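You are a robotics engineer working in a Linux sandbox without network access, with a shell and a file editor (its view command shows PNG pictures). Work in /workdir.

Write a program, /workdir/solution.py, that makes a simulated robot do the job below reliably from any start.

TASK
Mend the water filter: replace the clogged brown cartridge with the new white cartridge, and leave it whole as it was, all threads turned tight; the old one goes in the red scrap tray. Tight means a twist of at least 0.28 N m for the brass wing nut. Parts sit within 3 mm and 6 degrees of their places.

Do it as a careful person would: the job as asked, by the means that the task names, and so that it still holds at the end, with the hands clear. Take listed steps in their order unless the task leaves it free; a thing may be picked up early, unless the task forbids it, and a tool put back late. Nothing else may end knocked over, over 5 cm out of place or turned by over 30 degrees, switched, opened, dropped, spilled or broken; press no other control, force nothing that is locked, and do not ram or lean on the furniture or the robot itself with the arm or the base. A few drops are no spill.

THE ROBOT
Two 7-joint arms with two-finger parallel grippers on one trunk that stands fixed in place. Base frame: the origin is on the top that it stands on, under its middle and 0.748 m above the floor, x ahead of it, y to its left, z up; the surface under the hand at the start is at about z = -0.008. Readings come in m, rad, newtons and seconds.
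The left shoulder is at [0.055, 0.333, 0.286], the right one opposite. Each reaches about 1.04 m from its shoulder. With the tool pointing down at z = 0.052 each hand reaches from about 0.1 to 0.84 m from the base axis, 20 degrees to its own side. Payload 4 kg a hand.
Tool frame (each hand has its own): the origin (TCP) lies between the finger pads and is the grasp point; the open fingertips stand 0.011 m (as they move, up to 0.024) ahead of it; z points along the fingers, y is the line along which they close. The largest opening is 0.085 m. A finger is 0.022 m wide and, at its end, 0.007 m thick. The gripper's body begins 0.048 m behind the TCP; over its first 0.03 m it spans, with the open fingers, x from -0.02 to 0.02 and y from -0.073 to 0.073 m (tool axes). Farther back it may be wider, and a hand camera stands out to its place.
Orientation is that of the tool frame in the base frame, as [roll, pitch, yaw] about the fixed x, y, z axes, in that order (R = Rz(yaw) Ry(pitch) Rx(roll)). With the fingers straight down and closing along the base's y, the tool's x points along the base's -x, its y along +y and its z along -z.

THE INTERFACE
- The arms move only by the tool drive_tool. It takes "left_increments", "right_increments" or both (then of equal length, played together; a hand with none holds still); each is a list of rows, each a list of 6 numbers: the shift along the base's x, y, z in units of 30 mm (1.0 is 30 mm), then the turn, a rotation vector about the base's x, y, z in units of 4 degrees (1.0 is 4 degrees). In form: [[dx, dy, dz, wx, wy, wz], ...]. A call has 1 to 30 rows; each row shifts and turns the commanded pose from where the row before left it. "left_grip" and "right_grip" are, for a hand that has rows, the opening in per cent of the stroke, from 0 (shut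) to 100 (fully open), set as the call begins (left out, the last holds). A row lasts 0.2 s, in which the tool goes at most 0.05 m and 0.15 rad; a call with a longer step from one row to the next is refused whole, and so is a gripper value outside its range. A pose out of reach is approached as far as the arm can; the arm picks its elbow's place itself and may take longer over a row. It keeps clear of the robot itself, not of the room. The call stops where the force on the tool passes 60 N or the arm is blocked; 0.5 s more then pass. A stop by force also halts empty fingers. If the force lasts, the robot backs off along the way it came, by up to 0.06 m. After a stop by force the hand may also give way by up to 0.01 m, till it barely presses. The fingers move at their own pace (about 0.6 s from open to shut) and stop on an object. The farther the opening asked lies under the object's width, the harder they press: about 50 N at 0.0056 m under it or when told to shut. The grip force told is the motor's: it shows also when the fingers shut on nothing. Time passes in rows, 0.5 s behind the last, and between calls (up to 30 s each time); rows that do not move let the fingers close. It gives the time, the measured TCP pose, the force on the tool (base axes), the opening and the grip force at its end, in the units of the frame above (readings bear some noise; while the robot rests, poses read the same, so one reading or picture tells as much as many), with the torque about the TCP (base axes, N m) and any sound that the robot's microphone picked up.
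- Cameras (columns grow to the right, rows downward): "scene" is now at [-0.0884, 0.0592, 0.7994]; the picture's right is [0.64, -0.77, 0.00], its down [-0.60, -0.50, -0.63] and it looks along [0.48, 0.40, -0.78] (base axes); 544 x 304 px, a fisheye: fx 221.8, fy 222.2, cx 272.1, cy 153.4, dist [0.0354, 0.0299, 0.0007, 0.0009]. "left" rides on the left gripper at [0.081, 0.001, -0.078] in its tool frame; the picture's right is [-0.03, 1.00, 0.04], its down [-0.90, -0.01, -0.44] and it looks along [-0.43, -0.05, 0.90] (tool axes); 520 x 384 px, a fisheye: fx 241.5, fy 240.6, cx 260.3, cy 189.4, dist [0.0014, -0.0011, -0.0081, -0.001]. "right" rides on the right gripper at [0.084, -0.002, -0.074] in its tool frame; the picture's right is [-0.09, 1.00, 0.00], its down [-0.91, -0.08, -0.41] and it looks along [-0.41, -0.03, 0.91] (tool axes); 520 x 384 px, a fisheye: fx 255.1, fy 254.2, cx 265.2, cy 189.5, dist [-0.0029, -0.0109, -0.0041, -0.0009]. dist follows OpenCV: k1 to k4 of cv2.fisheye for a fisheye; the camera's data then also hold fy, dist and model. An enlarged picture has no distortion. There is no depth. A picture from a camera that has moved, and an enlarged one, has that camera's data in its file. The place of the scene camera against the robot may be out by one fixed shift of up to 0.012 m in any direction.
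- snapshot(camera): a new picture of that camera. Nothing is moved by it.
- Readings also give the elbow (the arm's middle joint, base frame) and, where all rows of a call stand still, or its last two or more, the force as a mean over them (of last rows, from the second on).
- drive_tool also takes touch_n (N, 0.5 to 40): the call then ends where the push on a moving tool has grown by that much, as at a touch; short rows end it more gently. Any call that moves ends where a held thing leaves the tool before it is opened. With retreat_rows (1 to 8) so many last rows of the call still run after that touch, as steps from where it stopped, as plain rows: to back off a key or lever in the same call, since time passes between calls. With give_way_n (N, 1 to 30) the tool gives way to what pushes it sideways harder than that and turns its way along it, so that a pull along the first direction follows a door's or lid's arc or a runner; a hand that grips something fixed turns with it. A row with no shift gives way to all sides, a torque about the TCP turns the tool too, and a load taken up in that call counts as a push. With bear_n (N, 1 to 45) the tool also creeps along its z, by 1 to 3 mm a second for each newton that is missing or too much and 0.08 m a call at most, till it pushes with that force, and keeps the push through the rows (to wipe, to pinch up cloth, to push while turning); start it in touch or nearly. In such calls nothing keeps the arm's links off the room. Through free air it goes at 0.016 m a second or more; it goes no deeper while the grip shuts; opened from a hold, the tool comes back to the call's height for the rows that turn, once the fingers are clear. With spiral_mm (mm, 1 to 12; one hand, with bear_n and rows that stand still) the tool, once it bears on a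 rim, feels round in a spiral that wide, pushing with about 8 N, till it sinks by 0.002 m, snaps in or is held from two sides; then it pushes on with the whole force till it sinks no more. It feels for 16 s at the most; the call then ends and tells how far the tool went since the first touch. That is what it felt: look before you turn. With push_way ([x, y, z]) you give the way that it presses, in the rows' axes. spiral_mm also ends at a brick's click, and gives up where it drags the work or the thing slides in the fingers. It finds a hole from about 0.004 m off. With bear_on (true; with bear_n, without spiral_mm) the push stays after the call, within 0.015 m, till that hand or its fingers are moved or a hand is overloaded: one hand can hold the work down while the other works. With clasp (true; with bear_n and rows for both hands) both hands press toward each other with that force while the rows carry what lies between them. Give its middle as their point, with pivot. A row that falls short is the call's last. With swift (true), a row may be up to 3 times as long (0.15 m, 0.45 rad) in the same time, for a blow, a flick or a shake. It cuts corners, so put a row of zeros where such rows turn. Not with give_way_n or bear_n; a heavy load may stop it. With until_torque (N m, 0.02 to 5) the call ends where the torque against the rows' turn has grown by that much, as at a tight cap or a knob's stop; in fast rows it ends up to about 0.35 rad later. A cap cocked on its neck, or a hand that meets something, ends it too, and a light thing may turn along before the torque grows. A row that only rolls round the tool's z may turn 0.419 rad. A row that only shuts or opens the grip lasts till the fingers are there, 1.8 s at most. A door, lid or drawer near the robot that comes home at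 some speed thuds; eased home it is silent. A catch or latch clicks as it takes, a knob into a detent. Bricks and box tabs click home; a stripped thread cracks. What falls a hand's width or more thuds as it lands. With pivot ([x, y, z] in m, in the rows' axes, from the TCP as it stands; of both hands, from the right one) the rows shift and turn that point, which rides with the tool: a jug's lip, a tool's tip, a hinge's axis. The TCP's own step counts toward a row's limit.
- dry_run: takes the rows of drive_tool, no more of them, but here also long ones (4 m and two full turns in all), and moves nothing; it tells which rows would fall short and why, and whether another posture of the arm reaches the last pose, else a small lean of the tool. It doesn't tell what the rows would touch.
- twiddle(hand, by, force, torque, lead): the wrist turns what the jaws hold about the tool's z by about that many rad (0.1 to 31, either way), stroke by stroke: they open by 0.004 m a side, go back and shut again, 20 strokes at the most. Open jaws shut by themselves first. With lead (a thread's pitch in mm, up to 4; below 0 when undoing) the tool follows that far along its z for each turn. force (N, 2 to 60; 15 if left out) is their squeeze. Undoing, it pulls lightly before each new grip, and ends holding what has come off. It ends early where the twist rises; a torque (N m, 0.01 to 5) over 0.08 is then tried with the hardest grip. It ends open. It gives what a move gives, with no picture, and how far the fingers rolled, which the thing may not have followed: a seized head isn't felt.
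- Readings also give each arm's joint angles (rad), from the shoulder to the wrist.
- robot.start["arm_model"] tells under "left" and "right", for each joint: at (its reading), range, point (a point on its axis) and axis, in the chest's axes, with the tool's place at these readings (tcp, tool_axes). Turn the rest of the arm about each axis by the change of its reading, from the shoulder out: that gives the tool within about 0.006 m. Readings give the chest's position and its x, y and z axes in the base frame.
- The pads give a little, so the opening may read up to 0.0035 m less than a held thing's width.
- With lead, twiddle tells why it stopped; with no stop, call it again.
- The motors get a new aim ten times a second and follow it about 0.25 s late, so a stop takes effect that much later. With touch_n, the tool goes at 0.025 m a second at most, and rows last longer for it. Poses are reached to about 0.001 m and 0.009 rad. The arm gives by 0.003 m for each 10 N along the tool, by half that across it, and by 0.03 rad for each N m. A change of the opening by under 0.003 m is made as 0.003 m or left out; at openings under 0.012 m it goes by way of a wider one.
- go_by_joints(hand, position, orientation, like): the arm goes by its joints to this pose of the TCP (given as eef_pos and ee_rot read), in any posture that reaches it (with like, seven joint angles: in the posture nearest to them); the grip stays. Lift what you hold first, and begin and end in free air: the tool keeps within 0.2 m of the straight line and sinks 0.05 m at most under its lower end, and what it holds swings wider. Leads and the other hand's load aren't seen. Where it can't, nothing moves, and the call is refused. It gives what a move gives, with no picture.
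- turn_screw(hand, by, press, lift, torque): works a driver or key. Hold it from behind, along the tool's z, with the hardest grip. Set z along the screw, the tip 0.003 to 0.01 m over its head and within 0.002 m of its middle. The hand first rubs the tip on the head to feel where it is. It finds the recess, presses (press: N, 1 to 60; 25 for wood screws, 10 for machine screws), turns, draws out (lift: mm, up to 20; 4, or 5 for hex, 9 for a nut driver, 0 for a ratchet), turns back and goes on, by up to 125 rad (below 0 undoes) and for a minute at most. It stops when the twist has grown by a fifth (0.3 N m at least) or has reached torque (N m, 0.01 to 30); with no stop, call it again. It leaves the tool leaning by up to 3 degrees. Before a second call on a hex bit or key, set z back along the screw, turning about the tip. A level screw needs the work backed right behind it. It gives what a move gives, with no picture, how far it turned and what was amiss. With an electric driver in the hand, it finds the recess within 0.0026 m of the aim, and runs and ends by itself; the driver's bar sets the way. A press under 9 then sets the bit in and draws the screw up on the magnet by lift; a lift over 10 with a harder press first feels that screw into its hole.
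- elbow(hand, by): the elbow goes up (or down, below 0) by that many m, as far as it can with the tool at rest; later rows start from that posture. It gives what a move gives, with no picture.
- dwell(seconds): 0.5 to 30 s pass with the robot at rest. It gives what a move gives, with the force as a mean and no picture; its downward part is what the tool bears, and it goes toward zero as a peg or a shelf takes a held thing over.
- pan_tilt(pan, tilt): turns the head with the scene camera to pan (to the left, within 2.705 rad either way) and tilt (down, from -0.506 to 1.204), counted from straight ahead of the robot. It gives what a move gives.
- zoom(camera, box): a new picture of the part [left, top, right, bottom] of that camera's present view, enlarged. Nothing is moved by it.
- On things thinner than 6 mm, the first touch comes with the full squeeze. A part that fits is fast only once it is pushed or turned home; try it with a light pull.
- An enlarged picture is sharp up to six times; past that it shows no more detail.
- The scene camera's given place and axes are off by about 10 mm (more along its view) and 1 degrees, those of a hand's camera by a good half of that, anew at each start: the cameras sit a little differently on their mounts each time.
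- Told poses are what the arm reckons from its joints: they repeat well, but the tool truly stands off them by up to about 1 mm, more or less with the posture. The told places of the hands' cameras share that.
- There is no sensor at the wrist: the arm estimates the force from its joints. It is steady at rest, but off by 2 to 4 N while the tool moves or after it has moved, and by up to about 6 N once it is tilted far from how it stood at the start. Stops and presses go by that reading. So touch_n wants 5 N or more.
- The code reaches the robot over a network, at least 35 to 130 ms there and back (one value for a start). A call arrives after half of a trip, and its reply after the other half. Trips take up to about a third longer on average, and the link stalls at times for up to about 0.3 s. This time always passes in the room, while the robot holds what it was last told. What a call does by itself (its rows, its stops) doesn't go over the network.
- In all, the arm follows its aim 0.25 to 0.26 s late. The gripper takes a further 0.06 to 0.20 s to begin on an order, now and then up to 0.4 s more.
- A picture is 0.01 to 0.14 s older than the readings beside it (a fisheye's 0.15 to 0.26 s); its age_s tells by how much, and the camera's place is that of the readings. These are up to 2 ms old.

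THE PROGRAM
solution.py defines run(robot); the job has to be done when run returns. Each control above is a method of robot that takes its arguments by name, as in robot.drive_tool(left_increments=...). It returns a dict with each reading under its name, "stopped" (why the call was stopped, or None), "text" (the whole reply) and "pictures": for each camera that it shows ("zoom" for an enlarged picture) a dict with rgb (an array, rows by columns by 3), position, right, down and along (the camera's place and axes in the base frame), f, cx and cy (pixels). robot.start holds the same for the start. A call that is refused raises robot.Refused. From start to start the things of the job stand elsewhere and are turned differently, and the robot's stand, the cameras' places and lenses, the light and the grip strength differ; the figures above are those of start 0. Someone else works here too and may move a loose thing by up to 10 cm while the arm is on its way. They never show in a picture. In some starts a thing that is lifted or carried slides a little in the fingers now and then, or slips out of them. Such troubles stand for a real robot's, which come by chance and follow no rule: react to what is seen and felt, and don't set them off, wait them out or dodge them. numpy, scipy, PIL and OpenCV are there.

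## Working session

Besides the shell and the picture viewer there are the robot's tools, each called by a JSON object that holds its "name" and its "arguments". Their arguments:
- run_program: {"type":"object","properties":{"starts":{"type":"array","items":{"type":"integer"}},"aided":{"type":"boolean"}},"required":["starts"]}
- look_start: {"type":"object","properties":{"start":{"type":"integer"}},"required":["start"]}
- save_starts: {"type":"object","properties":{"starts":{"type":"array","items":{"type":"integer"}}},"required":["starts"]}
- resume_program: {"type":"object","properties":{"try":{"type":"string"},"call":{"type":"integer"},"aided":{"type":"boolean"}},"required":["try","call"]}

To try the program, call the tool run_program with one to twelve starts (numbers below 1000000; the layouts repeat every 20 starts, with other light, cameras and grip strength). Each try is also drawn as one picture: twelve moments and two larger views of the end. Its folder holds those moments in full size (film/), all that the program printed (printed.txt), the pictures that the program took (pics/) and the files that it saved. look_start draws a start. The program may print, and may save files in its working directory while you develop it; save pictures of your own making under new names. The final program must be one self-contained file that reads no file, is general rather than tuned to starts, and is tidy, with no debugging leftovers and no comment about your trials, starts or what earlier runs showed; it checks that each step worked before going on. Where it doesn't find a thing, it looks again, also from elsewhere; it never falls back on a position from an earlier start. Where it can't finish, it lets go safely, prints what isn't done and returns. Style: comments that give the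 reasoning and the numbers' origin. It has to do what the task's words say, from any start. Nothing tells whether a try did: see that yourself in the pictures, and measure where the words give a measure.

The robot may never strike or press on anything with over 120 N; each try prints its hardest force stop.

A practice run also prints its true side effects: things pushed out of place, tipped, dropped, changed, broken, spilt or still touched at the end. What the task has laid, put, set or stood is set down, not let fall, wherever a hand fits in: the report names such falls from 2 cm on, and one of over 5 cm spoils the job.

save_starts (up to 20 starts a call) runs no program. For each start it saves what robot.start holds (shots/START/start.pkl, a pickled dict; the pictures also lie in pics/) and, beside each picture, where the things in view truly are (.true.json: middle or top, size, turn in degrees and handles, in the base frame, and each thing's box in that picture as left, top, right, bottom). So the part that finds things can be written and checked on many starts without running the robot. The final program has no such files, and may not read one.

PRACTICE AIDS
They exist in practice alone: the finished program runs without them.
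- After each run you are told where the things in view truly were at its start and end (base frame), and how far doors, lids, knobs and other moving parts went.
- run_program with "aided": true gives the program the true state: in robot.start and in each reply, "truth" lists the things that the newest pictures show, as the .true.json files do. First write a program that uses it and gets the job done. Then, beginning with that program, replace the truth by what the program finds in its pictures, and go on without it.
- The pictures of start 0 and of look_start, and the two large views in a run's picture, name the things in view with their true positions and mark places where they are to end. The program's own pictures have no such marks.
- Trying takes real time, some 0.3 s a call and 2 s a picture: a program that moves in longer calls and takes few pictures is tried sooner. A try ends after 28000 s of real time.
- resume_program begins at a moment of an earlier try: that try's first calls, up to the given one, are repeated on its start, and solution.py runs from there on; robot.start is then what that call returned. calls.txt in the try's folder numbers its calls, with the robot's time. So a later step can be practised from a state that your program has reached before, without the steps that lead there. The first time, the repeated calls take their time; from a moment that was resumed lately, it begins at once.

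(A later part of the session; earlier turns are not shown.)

```bash
cd /workdir && cat dev/build.sh && wc -l src/*.py && cat src/p0_head.py src/p1_vision.py
```

```text
#!/bin/bash
# build.sh [final] [extra files]
cd /workdir; cat src/p*.py > solution.py
[ "$1" = final ] || cat dev/tail.py "$@" >> solution.py
python -m py_compile solution.py && wc -l solution.py
   86 src/p0_head.py
  276 src/p1_vision.py
   71 src/p2_survey.py
  181 src/p3_arm.py
  199 src/p4_scene.py
  479 src/p5_job.py
 1292 total
"""Replace the cartridge of the water filter."""
import math
from collections import namedtuple

import cv2
import numpy as np
from scipy.spatial.transform import Rotation

UP = np.array([0.0, 0.0, 1.0])


class Mishap(Exception):
    """A step did not give the result that it should."""


def turn(vector):
    """The rotation matrix of a rotation vector."""
    return cv2.Rodrigues(np.asarray(vector, float))[0]


def turn_between(start, end):
    """The rotation vector, in base axes, that takes one orientation to another."""
    return Rotation.from_matrix(end @ start.T).as_rotvec()


def at(place, height):
    return np.array([place[0], place[1], height])


def apart(a, b):
    """Distance seen from above."""
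    return np.linalg.norm(np.asarray(a)[..., :2] - np.asarray(b)[..., :2], axis=-1)


def bearing(vector):
    return math.atan2(vector[1], vector[0])


def heading(angle):
    return np.array([math.cos(angle), math.sin(angle), 0.0])


def wrap(angle, period=2 * math.pi):
    return (angle + period / 2) % period - period / 2


class Pose(namedtuple("Pose", "p R scale", defaults=(np.eye(3), 1.0))):
    """Place, orientation and size factor of a thing or a tool."""

    @property
    def yaw(self):
        return bearing(self.R[:, 0])

    @property
    def tilt(self):
        """The angle between its own z and the vertical."""
        return math.acos(np.clip(self.R[2, 2], -1, 1))

    def to_base(self, points):
        return self.p + self.scale * np.asarray(points) @ self.R.T

    def to_own(self, points):
        return (np.asarray(points) - self.p) @ self.R / self.scale

    def carry(self, rider):
        """The base pose of something whose pose is given in this one's frame."""
        return Pose(self.to_base(rider.p), self.R @ rider.R, rider.scale)

    def relate(self, other):
        """Another pose in this one's frame."""
        return Pose(self.to_own(other.p), self.R.T @ other.R, other.scale)

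    def shifted(self, shift):
        return self._replace(p=self.p + shift)

    def nudged(self, step):
        """Shifted, turned and resized (3 + 3 + 1 numbers)."""
        return Pose(self.p + step[:3], turn(step[3:6]) @ self.R, self.scale + step[6])


def fingertip(width):
    """How far the fingertips stand ahead of the TCP: they swing on 57.5 mm links,
    which gives the stated 11 mm when open and 24 mm when shut."""
    return math.sqrt(0.0575 ** 2 - (width / 2 - 0.0057) ** 2) - 0.033


# ---------------------------------------------------------------- shapes

def points_on(lines, eye):
    """Points along straight edges, about 1 mm apart as the eye sees them, and their directions."""
    points, ways = [], []
    for a, b in np.reshape(lines, (-1, 2, 3)):
        seen_length = np.linalg.norm(np.cross(b - a, eye - a)) / np.linalg.norm(eye - a)
        count = min(int(seen_length / 0.001), 20)
        points += [a + (k + 0.5) / count * (b - a) for k in range(count)]
        ways += [(b - a) / np.linalg.norm(b - a)] * count
    return np.reshape(points, (-1, 3)), np.reshape(ways, (-1, 3))


class Shape:
    """The edges of a turned part, with z along its axis and the origin in its foot.

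    drums: (radius, foot, top) of the solid cylinders, which have outlines and hide things;
    rings: (radius, height) of the round edges; bore: the radius of the hole through it;
    wing: corners (x, z) of a wing plate. The numbers are given in mm and kept in m.
    """
    WING_HALF = 0.0018

    def __init__(self, drums, rings, bore=0, wing=()):
        self.bore = bore / 1000
        self.drums = np.reshape(drums, (-1, 3)) / 1000
        self.rings = np.reshape(rings, (-1, 2)) / 1000
        self.wing = np.reshape(wing, (-1, 2)) / 1000

    def edges(self, eye):
        """Points on all edges and outlines for an eye at this place, and their directions."""
        points, ways = [], []
        for radius, height in self.rings:
            a = np.linspace(0, 2 * math.pi, int(np.clip(radius * 4000, 24, 64)), endpoint=False)
            points.append(np.c_[radius * np.cos(a), radius * np.sin(a), np.full_like(a, height)])
            ways.append(np.c_[-np.sin(a), np.cos(a), np.zeros_like(a)])
        lines = []
        for radius, foot, top in self.drums:
            if math.hypot(*eye[:2]) > 1.2 * radius:
                graze = math.acos(radius / math.hypot(*eye[:2]))
                for side in (graze, -graze):
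                    spot = radius * heading(bearing(eye) + side)
                    lines.append((at(spot, foot), at(spot, top)))
        for side in (1, -1):
            near, far = ([np.array([side * x, y, z]) for x, z in self.wing]
                         for y in (self.WING_HALF, -self.WING_HALF))
            lines += [*zip(near, near[1:]), *zip(far, far[1:]), *zip(near[1:-1], far[1:-1])]
        straight = points_on(lines, eye)
        return np.vstack([*points, straight[0]]), np.vstack([*ways, straight[1]])

    def extent(self, pose, way):
        """How far the part reaches from its origin in a direction of the base frame."""
        x, y, z = pose.scale * way @ pose.R
        rims = [(0, 0), *self.rings, *self.drums[:, :2], *self.drums[:, ::2]]
        return max([radius * math.hypot(x, y) + height * z for radius, height in rims]
                   + [out * abs(x) + self.WING_HALF * abs(y) + height * z for out, height in self.wing])

    def contains(self, points, skin=0.0002):
        x, y, z = np.moveaxis(points, -1, 0)
        radial = np.hypot(x, y)
        inside = np.zeros(x.shape, bool)
        if len(self.wing):
            inside = np.abs(y) < self.WING_HALF - skin
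            for a, b in zip(self.wing, np.roll(self.wing, -1, axis=0)):
                dx, dz = (b - a) / np.linalg.norm(b - a)
                inside &= dx * (z - a[1]) - dz * (np.abs(x) - a[0]) > skin
        for radius, foot, top in self.drums:
            inside |= (radial < radius - skin) & (z > foot + skin) & (z < top - skin)
        return inside & (radial > self.bore + skin)

    def own_edges(self, eye):
        """The edges that the part doesn't hide itself, found by walking from each to the eye."""
        points, ways = self.edges(eye)
        rays = (eye - points) / np.linalg.norm(eye - points, axis=1, keepdims=True)
        seen = ~self.contains(points + np.geomspace(0.0005, 0.1, 30)[:, None, None] * rays).any(axis=0)
        return points[seen], ways[seen]

    def visible_edges(self, pose, view):
        points, ways = self.own_edges(pose.to_own(view.eye))
        seen = view.shows(pose.to_base(points))
        return points[seen], ways[seen]


class Pads:
    """The outline of the two finger pads as their own hand's camera sees it, in the tool frame."""

    def __init__(self, width):
        self.width = width

    def own_edges(self, eye):
        # A pad is 21.7 x 6.55 x 37.2 mm. Its tip has corners of radius 4.7 mm, so the
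        # line of sight grazes it 1.7 mm behind the tip and 1 mm inside its edge.
        tip, half, lines = fingertip(self.width), 0.01085, []
        inner = self.width / 2 - 0.00017
        outer = inner + 0.00655
        for side in (1, -1):
            lines.append(np.array([[(-half, inner, -0.034), (-half, inner, -0.007)],
                                   [(-0.006, inner, 0), (0.006, inner, 0)],
                                   [(0.0098, inner + 0.0005, -0.0017), (0.0098, outer - 0.001, -0.0017)],
                                   [(half, outer, -0.005), (half, outer, -0.012)],
                                   [(-half, inner + 0.0003, -0.0372), (-half, inner + 0.0014, -0.0372)]])
                         * [1, side, 1] + tip * UP)
        return points_on(lines, eye)

    @staticmethod
    def visible_edges(pose, view):
        return Pads(view.width).own_edges(pose.to_own(view.eye))


# ---------------------------------------------------------------- pictures

def sample(image, pixels):
    """The image's values at an array of (column, row) places, two-dimensional itself."""
    return cv2.remap(image, pixels.astype(np.float32), None, cv2.INTER_LINEAR)


def camera_of(picture):
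    return Pose(np.array(picture["position"]), np.column_stack([picture[k] for k in ("right", "down", "along")]))


def enlarge(robot, name, lens, own, radius):
    """A view of the ball of this radius round a point given in the camera's own axes.

    `lens` is a full picture of that camera. Its fisheye is taken as ideal, which is
    near enough to choose the box; boxes under 88 px would pass the sixfold limit."""
    rows, columns = lens["rgb"].shape[:2]
    half = int(np.clip(lens["f"] * math.atan(radius / np.linalg.norm(own)), 44, rows // 2 - 8))
    middle = [lens["cx"], lens["cy"]] + lens["f"] * math.atan2(math.hypot(*own[:2]), own[2]) * heading(bearing(own))[:2]
    column, row = (int(v) for v in np.clip(middle, half, [columns - half, rows - half]))
    reply = robot.zoom(camera=name, box=[column - half, row - half, column + half, row + half])
    return View(reply["pictures"]["zoom"])


class View:
    """An enlarged (so undistorted) picture with its camera, and the hand that it rides on."""

    def __init__(self, picture):
        self.rgb = np.asarray(picture["rgb"], np.float32)
        self.focal = picture["f"]
        self.centre = np.array([picture["cx"], picture["cy"]])
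        self.camera = camera_of(picture)
        self.tool = self.width = None

    @property
    def eye(self):
        return self.camera.p

    def project(self, points):
        own = self.camera.to_own(points)
        return self.centre + self.focal * own[..., :2] / np.maximum(own[..., 2:], 0.001)

    def normals(self, points, ways):
        """Unit vectors in the picture across edges that run through the points."""
        along = self.project(points + 0.0001 * ways) - self.project(points)
        return along[..., ::-1] * [1, -1] / (np.linalg.norm(along, axis=-1, keepdims=True) + 1e-12)

    def pixel_size(self, point):
        return self.camera.to_own(point)[2] / self.focal

    def shows(self, points):
        """Which points lie in the picture and not behind the camera's own fingers or palm."""
        pixels = self.project(points)
        shown = ((pixels > 4) & (pixels < np.array(self.rgb.shape[1::-1]) - 5)).all(axis=-1)
        if self.tool is None:
            return shown
        eye, own = self.tool.to_own(self.eye), self.tool.to_own(points)
        tip, pad = fingertip(self.width), self.width / 2
        # The line of sight is tested where it crosses planes through the hand's thickness.
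        for x in (-0.019, -0.011, -0.005, 0.0, 0.005, 0.011, 0.019):
            share = (eye[0] - x) / np.maximum(eye[0] - own[..., :1], 1e-6)
            _, y, z = np.moveaxis(eye + share * (own - eye), -1, 0)
            y = np.abs(y)
            hand = (z < -0.046) | (z < tip - 0.04) & (y > pad)
            if abs(x) < 0.012:
                hand |= (z < tip + 0.001) & (y > pad - 0.001) & (y < pad + 0.009 + 0.6 * (tip - z))
            shown &= ~(hand & (share[..., 0] < 1))
        return shown


# ---------------------------------------------------------------- fitting shapes to pictures

# Model points (own frame), the edge pixels found for them, the normals there, how well each counts.
Match = namedtuple("Match", "view points pixels normals weights")
FAINT = 3.0  # grey levels a pixel: an edge this weak is hardly told from grain and counts half


def match_edges(view, pose, points, ways, reach):
    """For each model point, the likeliest edge within about `reach` pixels across its line."""
    places = pose.to_base(points)
    pixels, normals = view.project(places), view.normals(places, ways @ pose.R.T)
    offsets = np.arange(-math.ceil(2 * reach) - 3, math.ceil(2 * reach) + 4)
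    strip = pixels[:, None] + offsets[:, None] * normals[:, None]
    along = (normals[:, ::-1] * [1, -1])[:, None]
    # Averaging along the edge calms the grain and blurs edges that run another way.
    colours = np.array([sample(view.rgb, strip + k * along) for k in (-3, -1.5, 0, 1.5, 3)])
    across = np.linalg.norm(np.gradient(colours.mean(axis=0), axis=1), axis=2)
    askew = np.linalg.norm(colours[3:].mean(axis=0) - colours[:2].mean(axis=0), axis=2) / 4.5
    before, here, after = across[:, :-2], across[:, 1:-1], across[:, 2:]
    strength = np.maximum(here - 1.5 * askew[:, 1:-1], 0) * ((here >= before) & (here > after))
    nearness = np.exp(-0.5 * (offsets[1:-1] / reach) ** 2)
    best = np.arange(len(points)), np.argmax(np.sqrt(strength) * nearness, axis=1)
    peak = 0.5 * (after[best] - before[best]) / np.maximum(2 * here[best] - before[best] - after[best], 1e-6)
    found = pixels + (offsets[1:-1][best[1]] + np.clip(peak, -1, 1))[:, None] * normals
    return Match(view, points, found, normals, strength[best] ** 2 / (strength[best] ** 2 + FAINT ** 2))


def misses(match, pose):
    gap = match.view.project(pose.to_base(match.points)) - match.pixels
    return (gap * match.normals).sum(axis=1)


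def solve(errors, weights, slack, step, reach):
    """Robust least squares. `slack` tells how far each number may be off zero; 0 holds it there."""
    free = np.flatnonzero(slack)
    step = step.copy()
    for _ in range(3):
        now = errors(step)
        slope = np.column_stack([(errors(step + 1e-3 * slack[k] * np.eye(len(step))[k]) - now) / 1e-3
                                 for k in free])
        weighted = slope.T * weights / (1 + (now / reach) ** 2) / reach ** 2
        step[free] -= slack[free] * np.linalg.solve(weighted @ slope + np.eye(len(free)),
                                                    weighted @ now + step[free] / slack[free])
    return step


def slack(across=0.005, height=0.0, tilt=0.0, yaw=0.0, size=0.0):
    return np.array([across, across, height, tilt, tilt, yaw, size])


def fit(shape, guess, views, freedom, reaches=(6, 4, 2.5, 1.5, 1.5)):
    """The pose near the guess that lays the shape's edges on the pictures' edges,
    and the share of its visible edges that then lie on one."""
    step = np.zeros(7)
    for reach in reaches:
        pose = guess.nudged(step)
        edges = [(view, *shape.visible_edges(pose, view)) for view in views]
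        matches = [match_edges(view, pose, points, ways, reach) for view, points, ways in edges
                   if len(points) > 15]
        if not matches:
            return guess, 0.0
        weights = np.concatenate([m.weights for m in matches])

        def errors(trial):
            return np.concatenate([misses(m, guess.nudged(trial)) for m in matches])

        step = solve(errors, weights, freedom, step, reach / 2)
    # An edge counts as found within 1.2 px, or in a close view within 0.3 mm.
    near = np.concatenate([np.full(len(m.points), max(1.2, 0.0003 / m.view.pixel_size(guess.p))) for m in matches])
    return guess.nudged(step), float(np.mean(weights * (np.abs(errors(step)) < near)))


def candidates(shape, guess, view, span, count=5):
    """The best places for the shape within `span` of the guess, at the guess's height.

    Each model point scores +1 on an edge of its own direction and -1 on one across it,
    so that wood grain and clutter average out."""
    cell = max(2 * view.pixel_size(guess.p), span / 100)
    smooth = cv2.GaussianBlur(view.rgb, (0, 0), 1.0)
    gy, gx = np.gradient(smooth, axis=(0, 1))
    xx, xy, yy = (gx * gx).sum(axis=2), (gx * gy).sum(axis=2), (gy * gy).sum(axis=2)
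    field = cv2.GaussianBlur(np.dstack([xx - yy, 2 * xy]) / (xx + yy + (2 * FAINT) ** 2)[..., None], (0, 0), 1.0)
    steps = np.arange(-span, span + cell, cell)
    shifts = np.dstack([*np.meshgrid(steps, steps), np.zeros((len(steps),) * 2)])
    score = np.zeros(shifts.shape[:2])
    # Outlines change with the line of sight, so they are worked out anew for each tile.
    tiles = np.array_split(np.arange(len(steps)), math.ceil(2 * span / (0.3 * (view.eye - guess.p)[2])))
    for tile in (np.ix_(rows, columns) for rows in tiles for columns in tiles):
        middle = shifts[tile].mean(axis=(0, 1))
        points, ways = shape.own_edges(guess.to_own(view.eye - middle))
        points = guess.to_base(points)[::2]
        for point, (nx, ny) in zip(points, view.normals(points + middle, ways[::2] @ guess.R.T)):
            score[tile] += sample(field, view.project(point + shifts[tile])) @ [nx * nx - ny * ny, 2 * nx * ny] / len(points)
    peaks = np.argwhere(score >= cv2.dilate(score, np.ones((7, 7))))
    peaks = sorted(map(tuple, peaks), key=lambda k: -score[k])[:count]
    return [guess._replace(p=guess.p + shifts[k]) for k in peaks]
```

```bash
cd /workdir && cat src/p2_survey.py src/p3_arm.py
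```

```text
# ---------------------------------------------------------------- the parts

# Sizes in mm, measured on the parts; all of them are multiplied by the size factor found on the spot.
CARTRIDGE = Shape([(27, 0, 2.5), (26, 2.5, 89.5), (27, 89.5, 92)], [(27, 92), (12.4, 92), (27, 0), (12.4, 0)], 12.4)
CAP = Shape([(11, 0, 8), (22, 8, 12), (12, 12, 24)], [(22, 12), (22, 8), (12, 24), (4.6, 24)])
DOME = Shape([(17, 117, 135)], [(17, 135), (4.6, 135), (17, 117), (40.6, 117)])
HUB = Shape([(8.5, 0, 11)], [(8.5, 11), (4.3, 11)])
NUT = Shape([(8.5, 0, 11)], [(8.5, 11), (4.3, 11), (8.5, 0), (4.3, 0)],
            wing=[(8.5, 0), (18.6, 12), (18.7, 21), (14, 21.5), (7.4, 11.5)])
KNOB_TOP = Shape([(17, -18, 0)], [(17, 0)])
KNOB_WITH_HUB = Shape([(17, -18, 0), (8.5, 0, 11.5)], [(17, 0), (8.5, 11.5), (4.3, 11.5)])


# ---------------------------------------------------------------- the table seen from above

AHEAD = np.array([0.28, 0.0, 0.0])  # a place on the table that both arms reach


class Plan:
    """A picture laid flat on a level plane, in cells of 4 mm."""
    CELL = 0.004

    def __init__(self, view, middle, span):
        steps = np.arange(-span, span, self.CELL)
        self.places = middle + np.dstack([*np.meshgrid(steps, steps), np.zeros((len(steps),) * 2)])
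        self.shown = view.shows(self.places)
        self.rgb = cv2.medianBlur(sample(view.rgb, view.project(self.places)), 3)
        # Ratios of the channels, as logarithms, don't change with the brightness.
        self.tint = -np.diff(np.log(self.rgb + 8), axis=2)

    def blue(self):
        return self.shown & (self.tint.sum(axis=2) < -0.3)

    def red(self):
        """The tray is over 1.8 times as red as green, and wood under 1.6; brass and brown lack blue too."""
        return self.shown & (self.tint[..., 0] > 0.6) & (self.tint[..., 1] < 0.8 * self.tint[..., 0])

    def bare(self):
        """Cells with the table's tint, which is that of most cells just ahead of the robot."""
        wood = np.median(self.tint[self.shown & (apart(self.places, AHEAD) < 0.25)], axis=0)
        off = self.tint - wood
        # Where red is overexposed, a lack of it tells nothing.
        off[..., 0] = np.where(self.rgb[..., 0] > 248, np.maximum(off[..., 0], 0), off[..., 0])
        bare = self.shown & (np.linalg.norm(off, axis=2) < 0.4 * np.linalg.norm(wood))
        return cv2.medianBlur(bare.astype(np.uint8), 7) > 0


def filter_sightings(view):
    """Where the filter may stand, the likeliest first: a blue knob 17 cm up, over a blue base,
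    with bare table round it. The leaflet's pictures of it fail the last test."""
    def share(mask, blur):
        return cv2.GaussianBlur(mask.astype(np.float32), (0, 0), blur / Plan.CELL)

    low, high = (Plan(view, at(AHEAD, height), 0.6) for height in (0.0, 0.165))
    score = share(high.blue(), 0.012) * share(low.blue(), 0.03) * share(low.bare(), 0.06)
    peaks = np.argwhere((score >= cv2.dilate(score, np.ones((25, 25)))) & (score > 1e-4))
    return [low.places[k] for k in sorted(map(tuple, peaks), key=lambda k: -score[k])[:3]]


def tray_outline(view, middle, span):
    """The corners of the tray's rim, which stands 30 mm high and measures 12 to 18 cm a side, or None."""
    plan = Plan(view, middle + 0.025 * UP, span)
    red = cv2.morphologyEx(plan.red().astype(np.uint8), cv2.MORPH_CLOSE, np.ones((5, 5)))
    blobs = cv2.findContours(red, cv2.RETR_EXTERNAL, cv2.CHAIN_APPROX_SIMPLE)[0]
    for blob in sorted(map(cv2.convexHull, blobs), key=cv2.contourArea, reverse=True):
        box = cv2.minAreaRect(blob)
        if 0.095 < min(box[1]) * Plan.CELL and max(box[1]) * Plan.CELL < 0.23:
            return plan.places[0, 0] + np.c_[cv2.boxPoints(box) * Plan.CELL, np.zeros(4)]
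    return None


# ---------------------------------------------------------------- an arm

UPPER_ARM, FOREARM, HAND = 0.4208, 0.3143, 0.3095  # between the joints of the robot's arm model
REACH = 0.727  # from the shoulder to the wrist, with the elbow still bent by 0.3 rad
STROKE = 0.085
ROW_SHIFT, ROW_TURN = 0.03, math.radians(4)  # the units of drive_tool


def pointing(yaw, lean=0.0):
    """Fingers down and the camera's side toward `yaw`; a lean swings the fingertips that way."""
    return turn(yaw * UP) @ np.diag([1.0, -1.0, -1.0]) @ turn([0, lean, 0])


class Arm:
    """One arm with its gripper and camera. `aim` follows the pose that the robot was last told."""

    def __init__(self, robot, side):
        self.robot, self.side, self.reading = robot, side, robot.start
        model = robot.start["arm_model"][side]
        self.shoulder = robot.start["chest position"] + at(model["point"][0], model["point"][1][2])
        self.sense = np.sign(model["axis"][0][2])  # the arms' rolling joints count opposite ways
        self.aim = self.tool
        self.lens = robot.start["pictures"][side]
        self.tool_from_told_camera = camera_of(self.lens).relate(self.tool)
        self.mount = self.tool.relate(camera_of(self.lens))
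        self.calibrated = self.resting = False

    def read(self, name):
        return np.array(self.reading[f"{self.side}_{name}"])

    @property
    def tool(self):
        return Pose(self.read("eef_pos"), Rotation.from_euler("xyz", self.read("ee_rot")).as_matrix())

    @property
    def width(self):
        return float(self.read("gripper_width"))

    def posture(self, pose):
        """Joint angles that reach the pose with the elbow straight up, or None.

        The bounds keep the elbow and the wrist about 0.15 rad from the ends of their ranges."""
        wrist = pose.to_base([0, 0, -HAND]) - self.shoulder
        reach, out = np.linalg.norm(wrist), math.hypot(*wrist[:2])
        if not (0.27 < reach < REACH and out > 0.15):
            return None
        elbow = math.acos((reach ** 2 - UPPER_ARM ** 2 - FOREARM ** 2) / (2 * UPPER_ARM * FOREARM))
        lift = math.atan2(out, wrist[2]) - math.atan2(FOREARM * math.sin(elbow), UPPER_ARM + FOREARM * math.cos(elbow))
        rest = (turn(bearing(wrist) * UP) @ turn([0, lift + elbow, 0])).T @ pose.R * [-1, -1, 1]
        roll = wrap(bearing(rest[:, 2]), math.pi)
        rest = turn(-roll * UP) @ rest
        bend, spin = math.atan2(rest[0, 2], rest[2, 2]), math.atan2(rest[1, 0], rest[1, 1])
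        if abs(bend) > 1.9 or abs(spin) > 2.6:
            return None
        return [self.sense * bearing(wrist), lift, 0.0, elbow, -self.sense * roll, bend, -self.sense * spin]

    def raised(self, pose, height):
        """The pose lifted toward this height, as far as the arm reaches."""
        lifted = (pose.shifted(lift * UP) for lift in np.arange(height - pose.p[2], 0, -0.002))
        return next((high for high in lifted if self.posture(high)), pose)

    def twist(self, pose):
        """How far a pose turns the hand about the vertical from the middle of its range."""
        return wrap(pose.yaw - bearing(pose.p - self.shoulder))

    def halfway(self, start, end):
        """The pose between two, on an arc round the shoulder, turning through the middle of the hand's range."""
        sweep = wrap(bearing(end.p - self.shoulder) - bearing(start.p - self.shoulder))
        arc, yaw = turn(sweep / 2 * UP), turn((sweep + self.twist(end) - self.twist(start)) / 2 * UP)
        out = (arc @ (start.p - self.shoulder) + arc.T @ (end.p - self.shoulder)) / 2
        return Pose(self.shoulder + out, turn(turn_between(yaw @ start.R, yaw.T @ end.R) / 2) @ yaw @ start.R)

    def swing(self, pose, splits=2):
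        """A long move, by the joints: that also undoes the drift of the elbow in straight moves.

        A leaning hand dips when it turns that way, so a wide, level turn is halved, as is a refused move."""
        lean = math.pi - min(self.aim.tilt, pose.tilt)
        dips = abs(self.twist(pose) - self.twist(self.aim)) * lean > 0.6 and abs(pose.p[2] - self.aim.p[2]) < 0.2
        if not dips and self.go_by_joints(pose):
            return
        halfway = self.halfway(self.aim, pose)
        if splits and self.posture(halfway):
            self.swing(halfway, splits - 1)
            self.swing(pose, splits - 1)
        elif not self.go_by_joints(pose):
            self.move(pose)

    def go_by_joints(self, pose):
        """Tells whether the robot had a way there."""
        posture = self.posture(pose)
        if posture is None:
            return False
        try:
            self.reading = self.robot.go_by_joints(
                hand=self.side, position=pose.p.tolist(), like=[float(angle) for angle in posture],
                orientation=Rotation.from_matrix(pose.R).as_euler("xyz").tolist())
        except self.robot.Refused:
            return False
        self.aim, self.resting = pose, False
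        if self.reading["stopped"]:
            self.aim = self.tool
            raise Mishap(self.reading["stopped"])
        return True

    def drive(self, shift=(0, 0, 0), rotation=(0, 0, 0), rows=1, **options):
        """A straight move in so many equal rows. Tells whether a touch or twist, as asked for, ended it."""
        shift, rotation = np.divide(shift, rows), np.divide(rotation, rows)
        row = np.r_[shift / ROW_SHIFT, rotation / ROW_TURN].tolist()
        self.resting = False
        for count in [30] * (rows // 30) + [rows % 30] * (rows % 30 > 0):
            self.reading = self.robot.drive_tool(**{f"{self.side}_increments": [row] * count}, **options)
            stopped = self.reading["stopped"]
            if not stopped:
                self.aim = Pose(self.aim.p + count * shift, turn(count * rotation) @ self.aim.R)
            elif "force on the tool changed" in self.reading["text"]:
                self.aim = self.aim.shifted(shift * ((self.tool.p - self.aim.p) @ shift) / (shift @ shift))
                return True
            else:
                self.aim = self.tool
                if "torque grew" in self.reading["text"]:
                    return True
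                raise Mishap(stopped)
        if "out of reach" in self.reading["text"] and np.linalg.norm(self.aim.p - self.tool.p) > 0.005:
            raise Mishap(f"the {self.side} arm fell short")
        return False

    def move(self, pose, pace=0.02, **options):
        """Straight to a pose, `pace` m a row at the most."""
        shift, rotation = pose.p - self.aim.p, turn_between(self.aim.R, pose.R)
        rows = math.ceil(max(np.linalg.norm(shift) / pace, np.linalg.norm(rotation) / 0.13, 1))
        return self.drive(shift, rotation, rows, **options)

    def spin(self, angle, rise=0.0, pace=0.4, **options):
        """Roll the upright tool about the vertical, `pace` rad a row at the most."""
        return self.drive(rise * UP, angle * UP, math.ceil(max(abs(angle) / pace, 1)), **options)

    def lower(self, height, force=10, pace=0.005):
        """Feel down to a height. Tells whether something stood in the way.

        The force is only an estimate, so a touch counts when it comes twice at one height."""
        touched = math.inf
        while self.aim.p[2] > height + 0.0002:
            if not self.move(self.aim._replace(p=at(self.aim.p, height)), pace, touch_n=force):
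                break
            if self.tool.p[2] > touched - 0.0007:
                return True
            touched = self.tool.p[2]
        return False

    def grip(self, width):
        self.drive(**{f"{self.side}_grip": 100 * min(width / STROKE, 1.0)})

    def look(self, point, radius):
        """A view round a point. Pictures are up to 0.26 s old, so the arm first comes to rest."""
        if not self.resting:
            self.drive()
            self.resting = True
        view = enlarge(self.robot, self.side, self.lens, self.tool.carry(self.mount).to_own(point), radius)
        view.tool, view.width = view.camera.carry(self.tool_from_told_camera), self.width
        view.camera = view.tool.carry(self.mount)
        return view

    def calibrate(self):
        """Find how the camera truly sits from where it sees the finger pads, at two openings.

        Its told place may be 10 mm off; this leaves about 0.3 mm across and 0.6 mm along the tool."""
        views = []
        for width, radius in ((0.05, 0.05), (STROKE, 0.07)):
            self.grip(width)
            views.append(self.look(self.tool.p, radius))
        first = views[0]
        pads = Pads(first.width)
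        guesses = [candidates(pads, first.tool.shifted(lift * UP), first, 0.03, 1)[0]
                   for lift in np.linspace(-0.018, 0.018, 7)]
        seen, _ = max((fit(pads, guess, [first], slack(0.01, 0.01)) for guess in guesses), key=lambda f: f[1])
        seen, share = fit(pads, seen, views, slack(0.01, 0.01, 0.008, 0.012), (6, 4, 2.5, 1.5, 1, 0.7, 0.7))
        self.calibrated = share > 0.7
        if self.calibrated:
            self.mount = seen.relate(first.camera)
```

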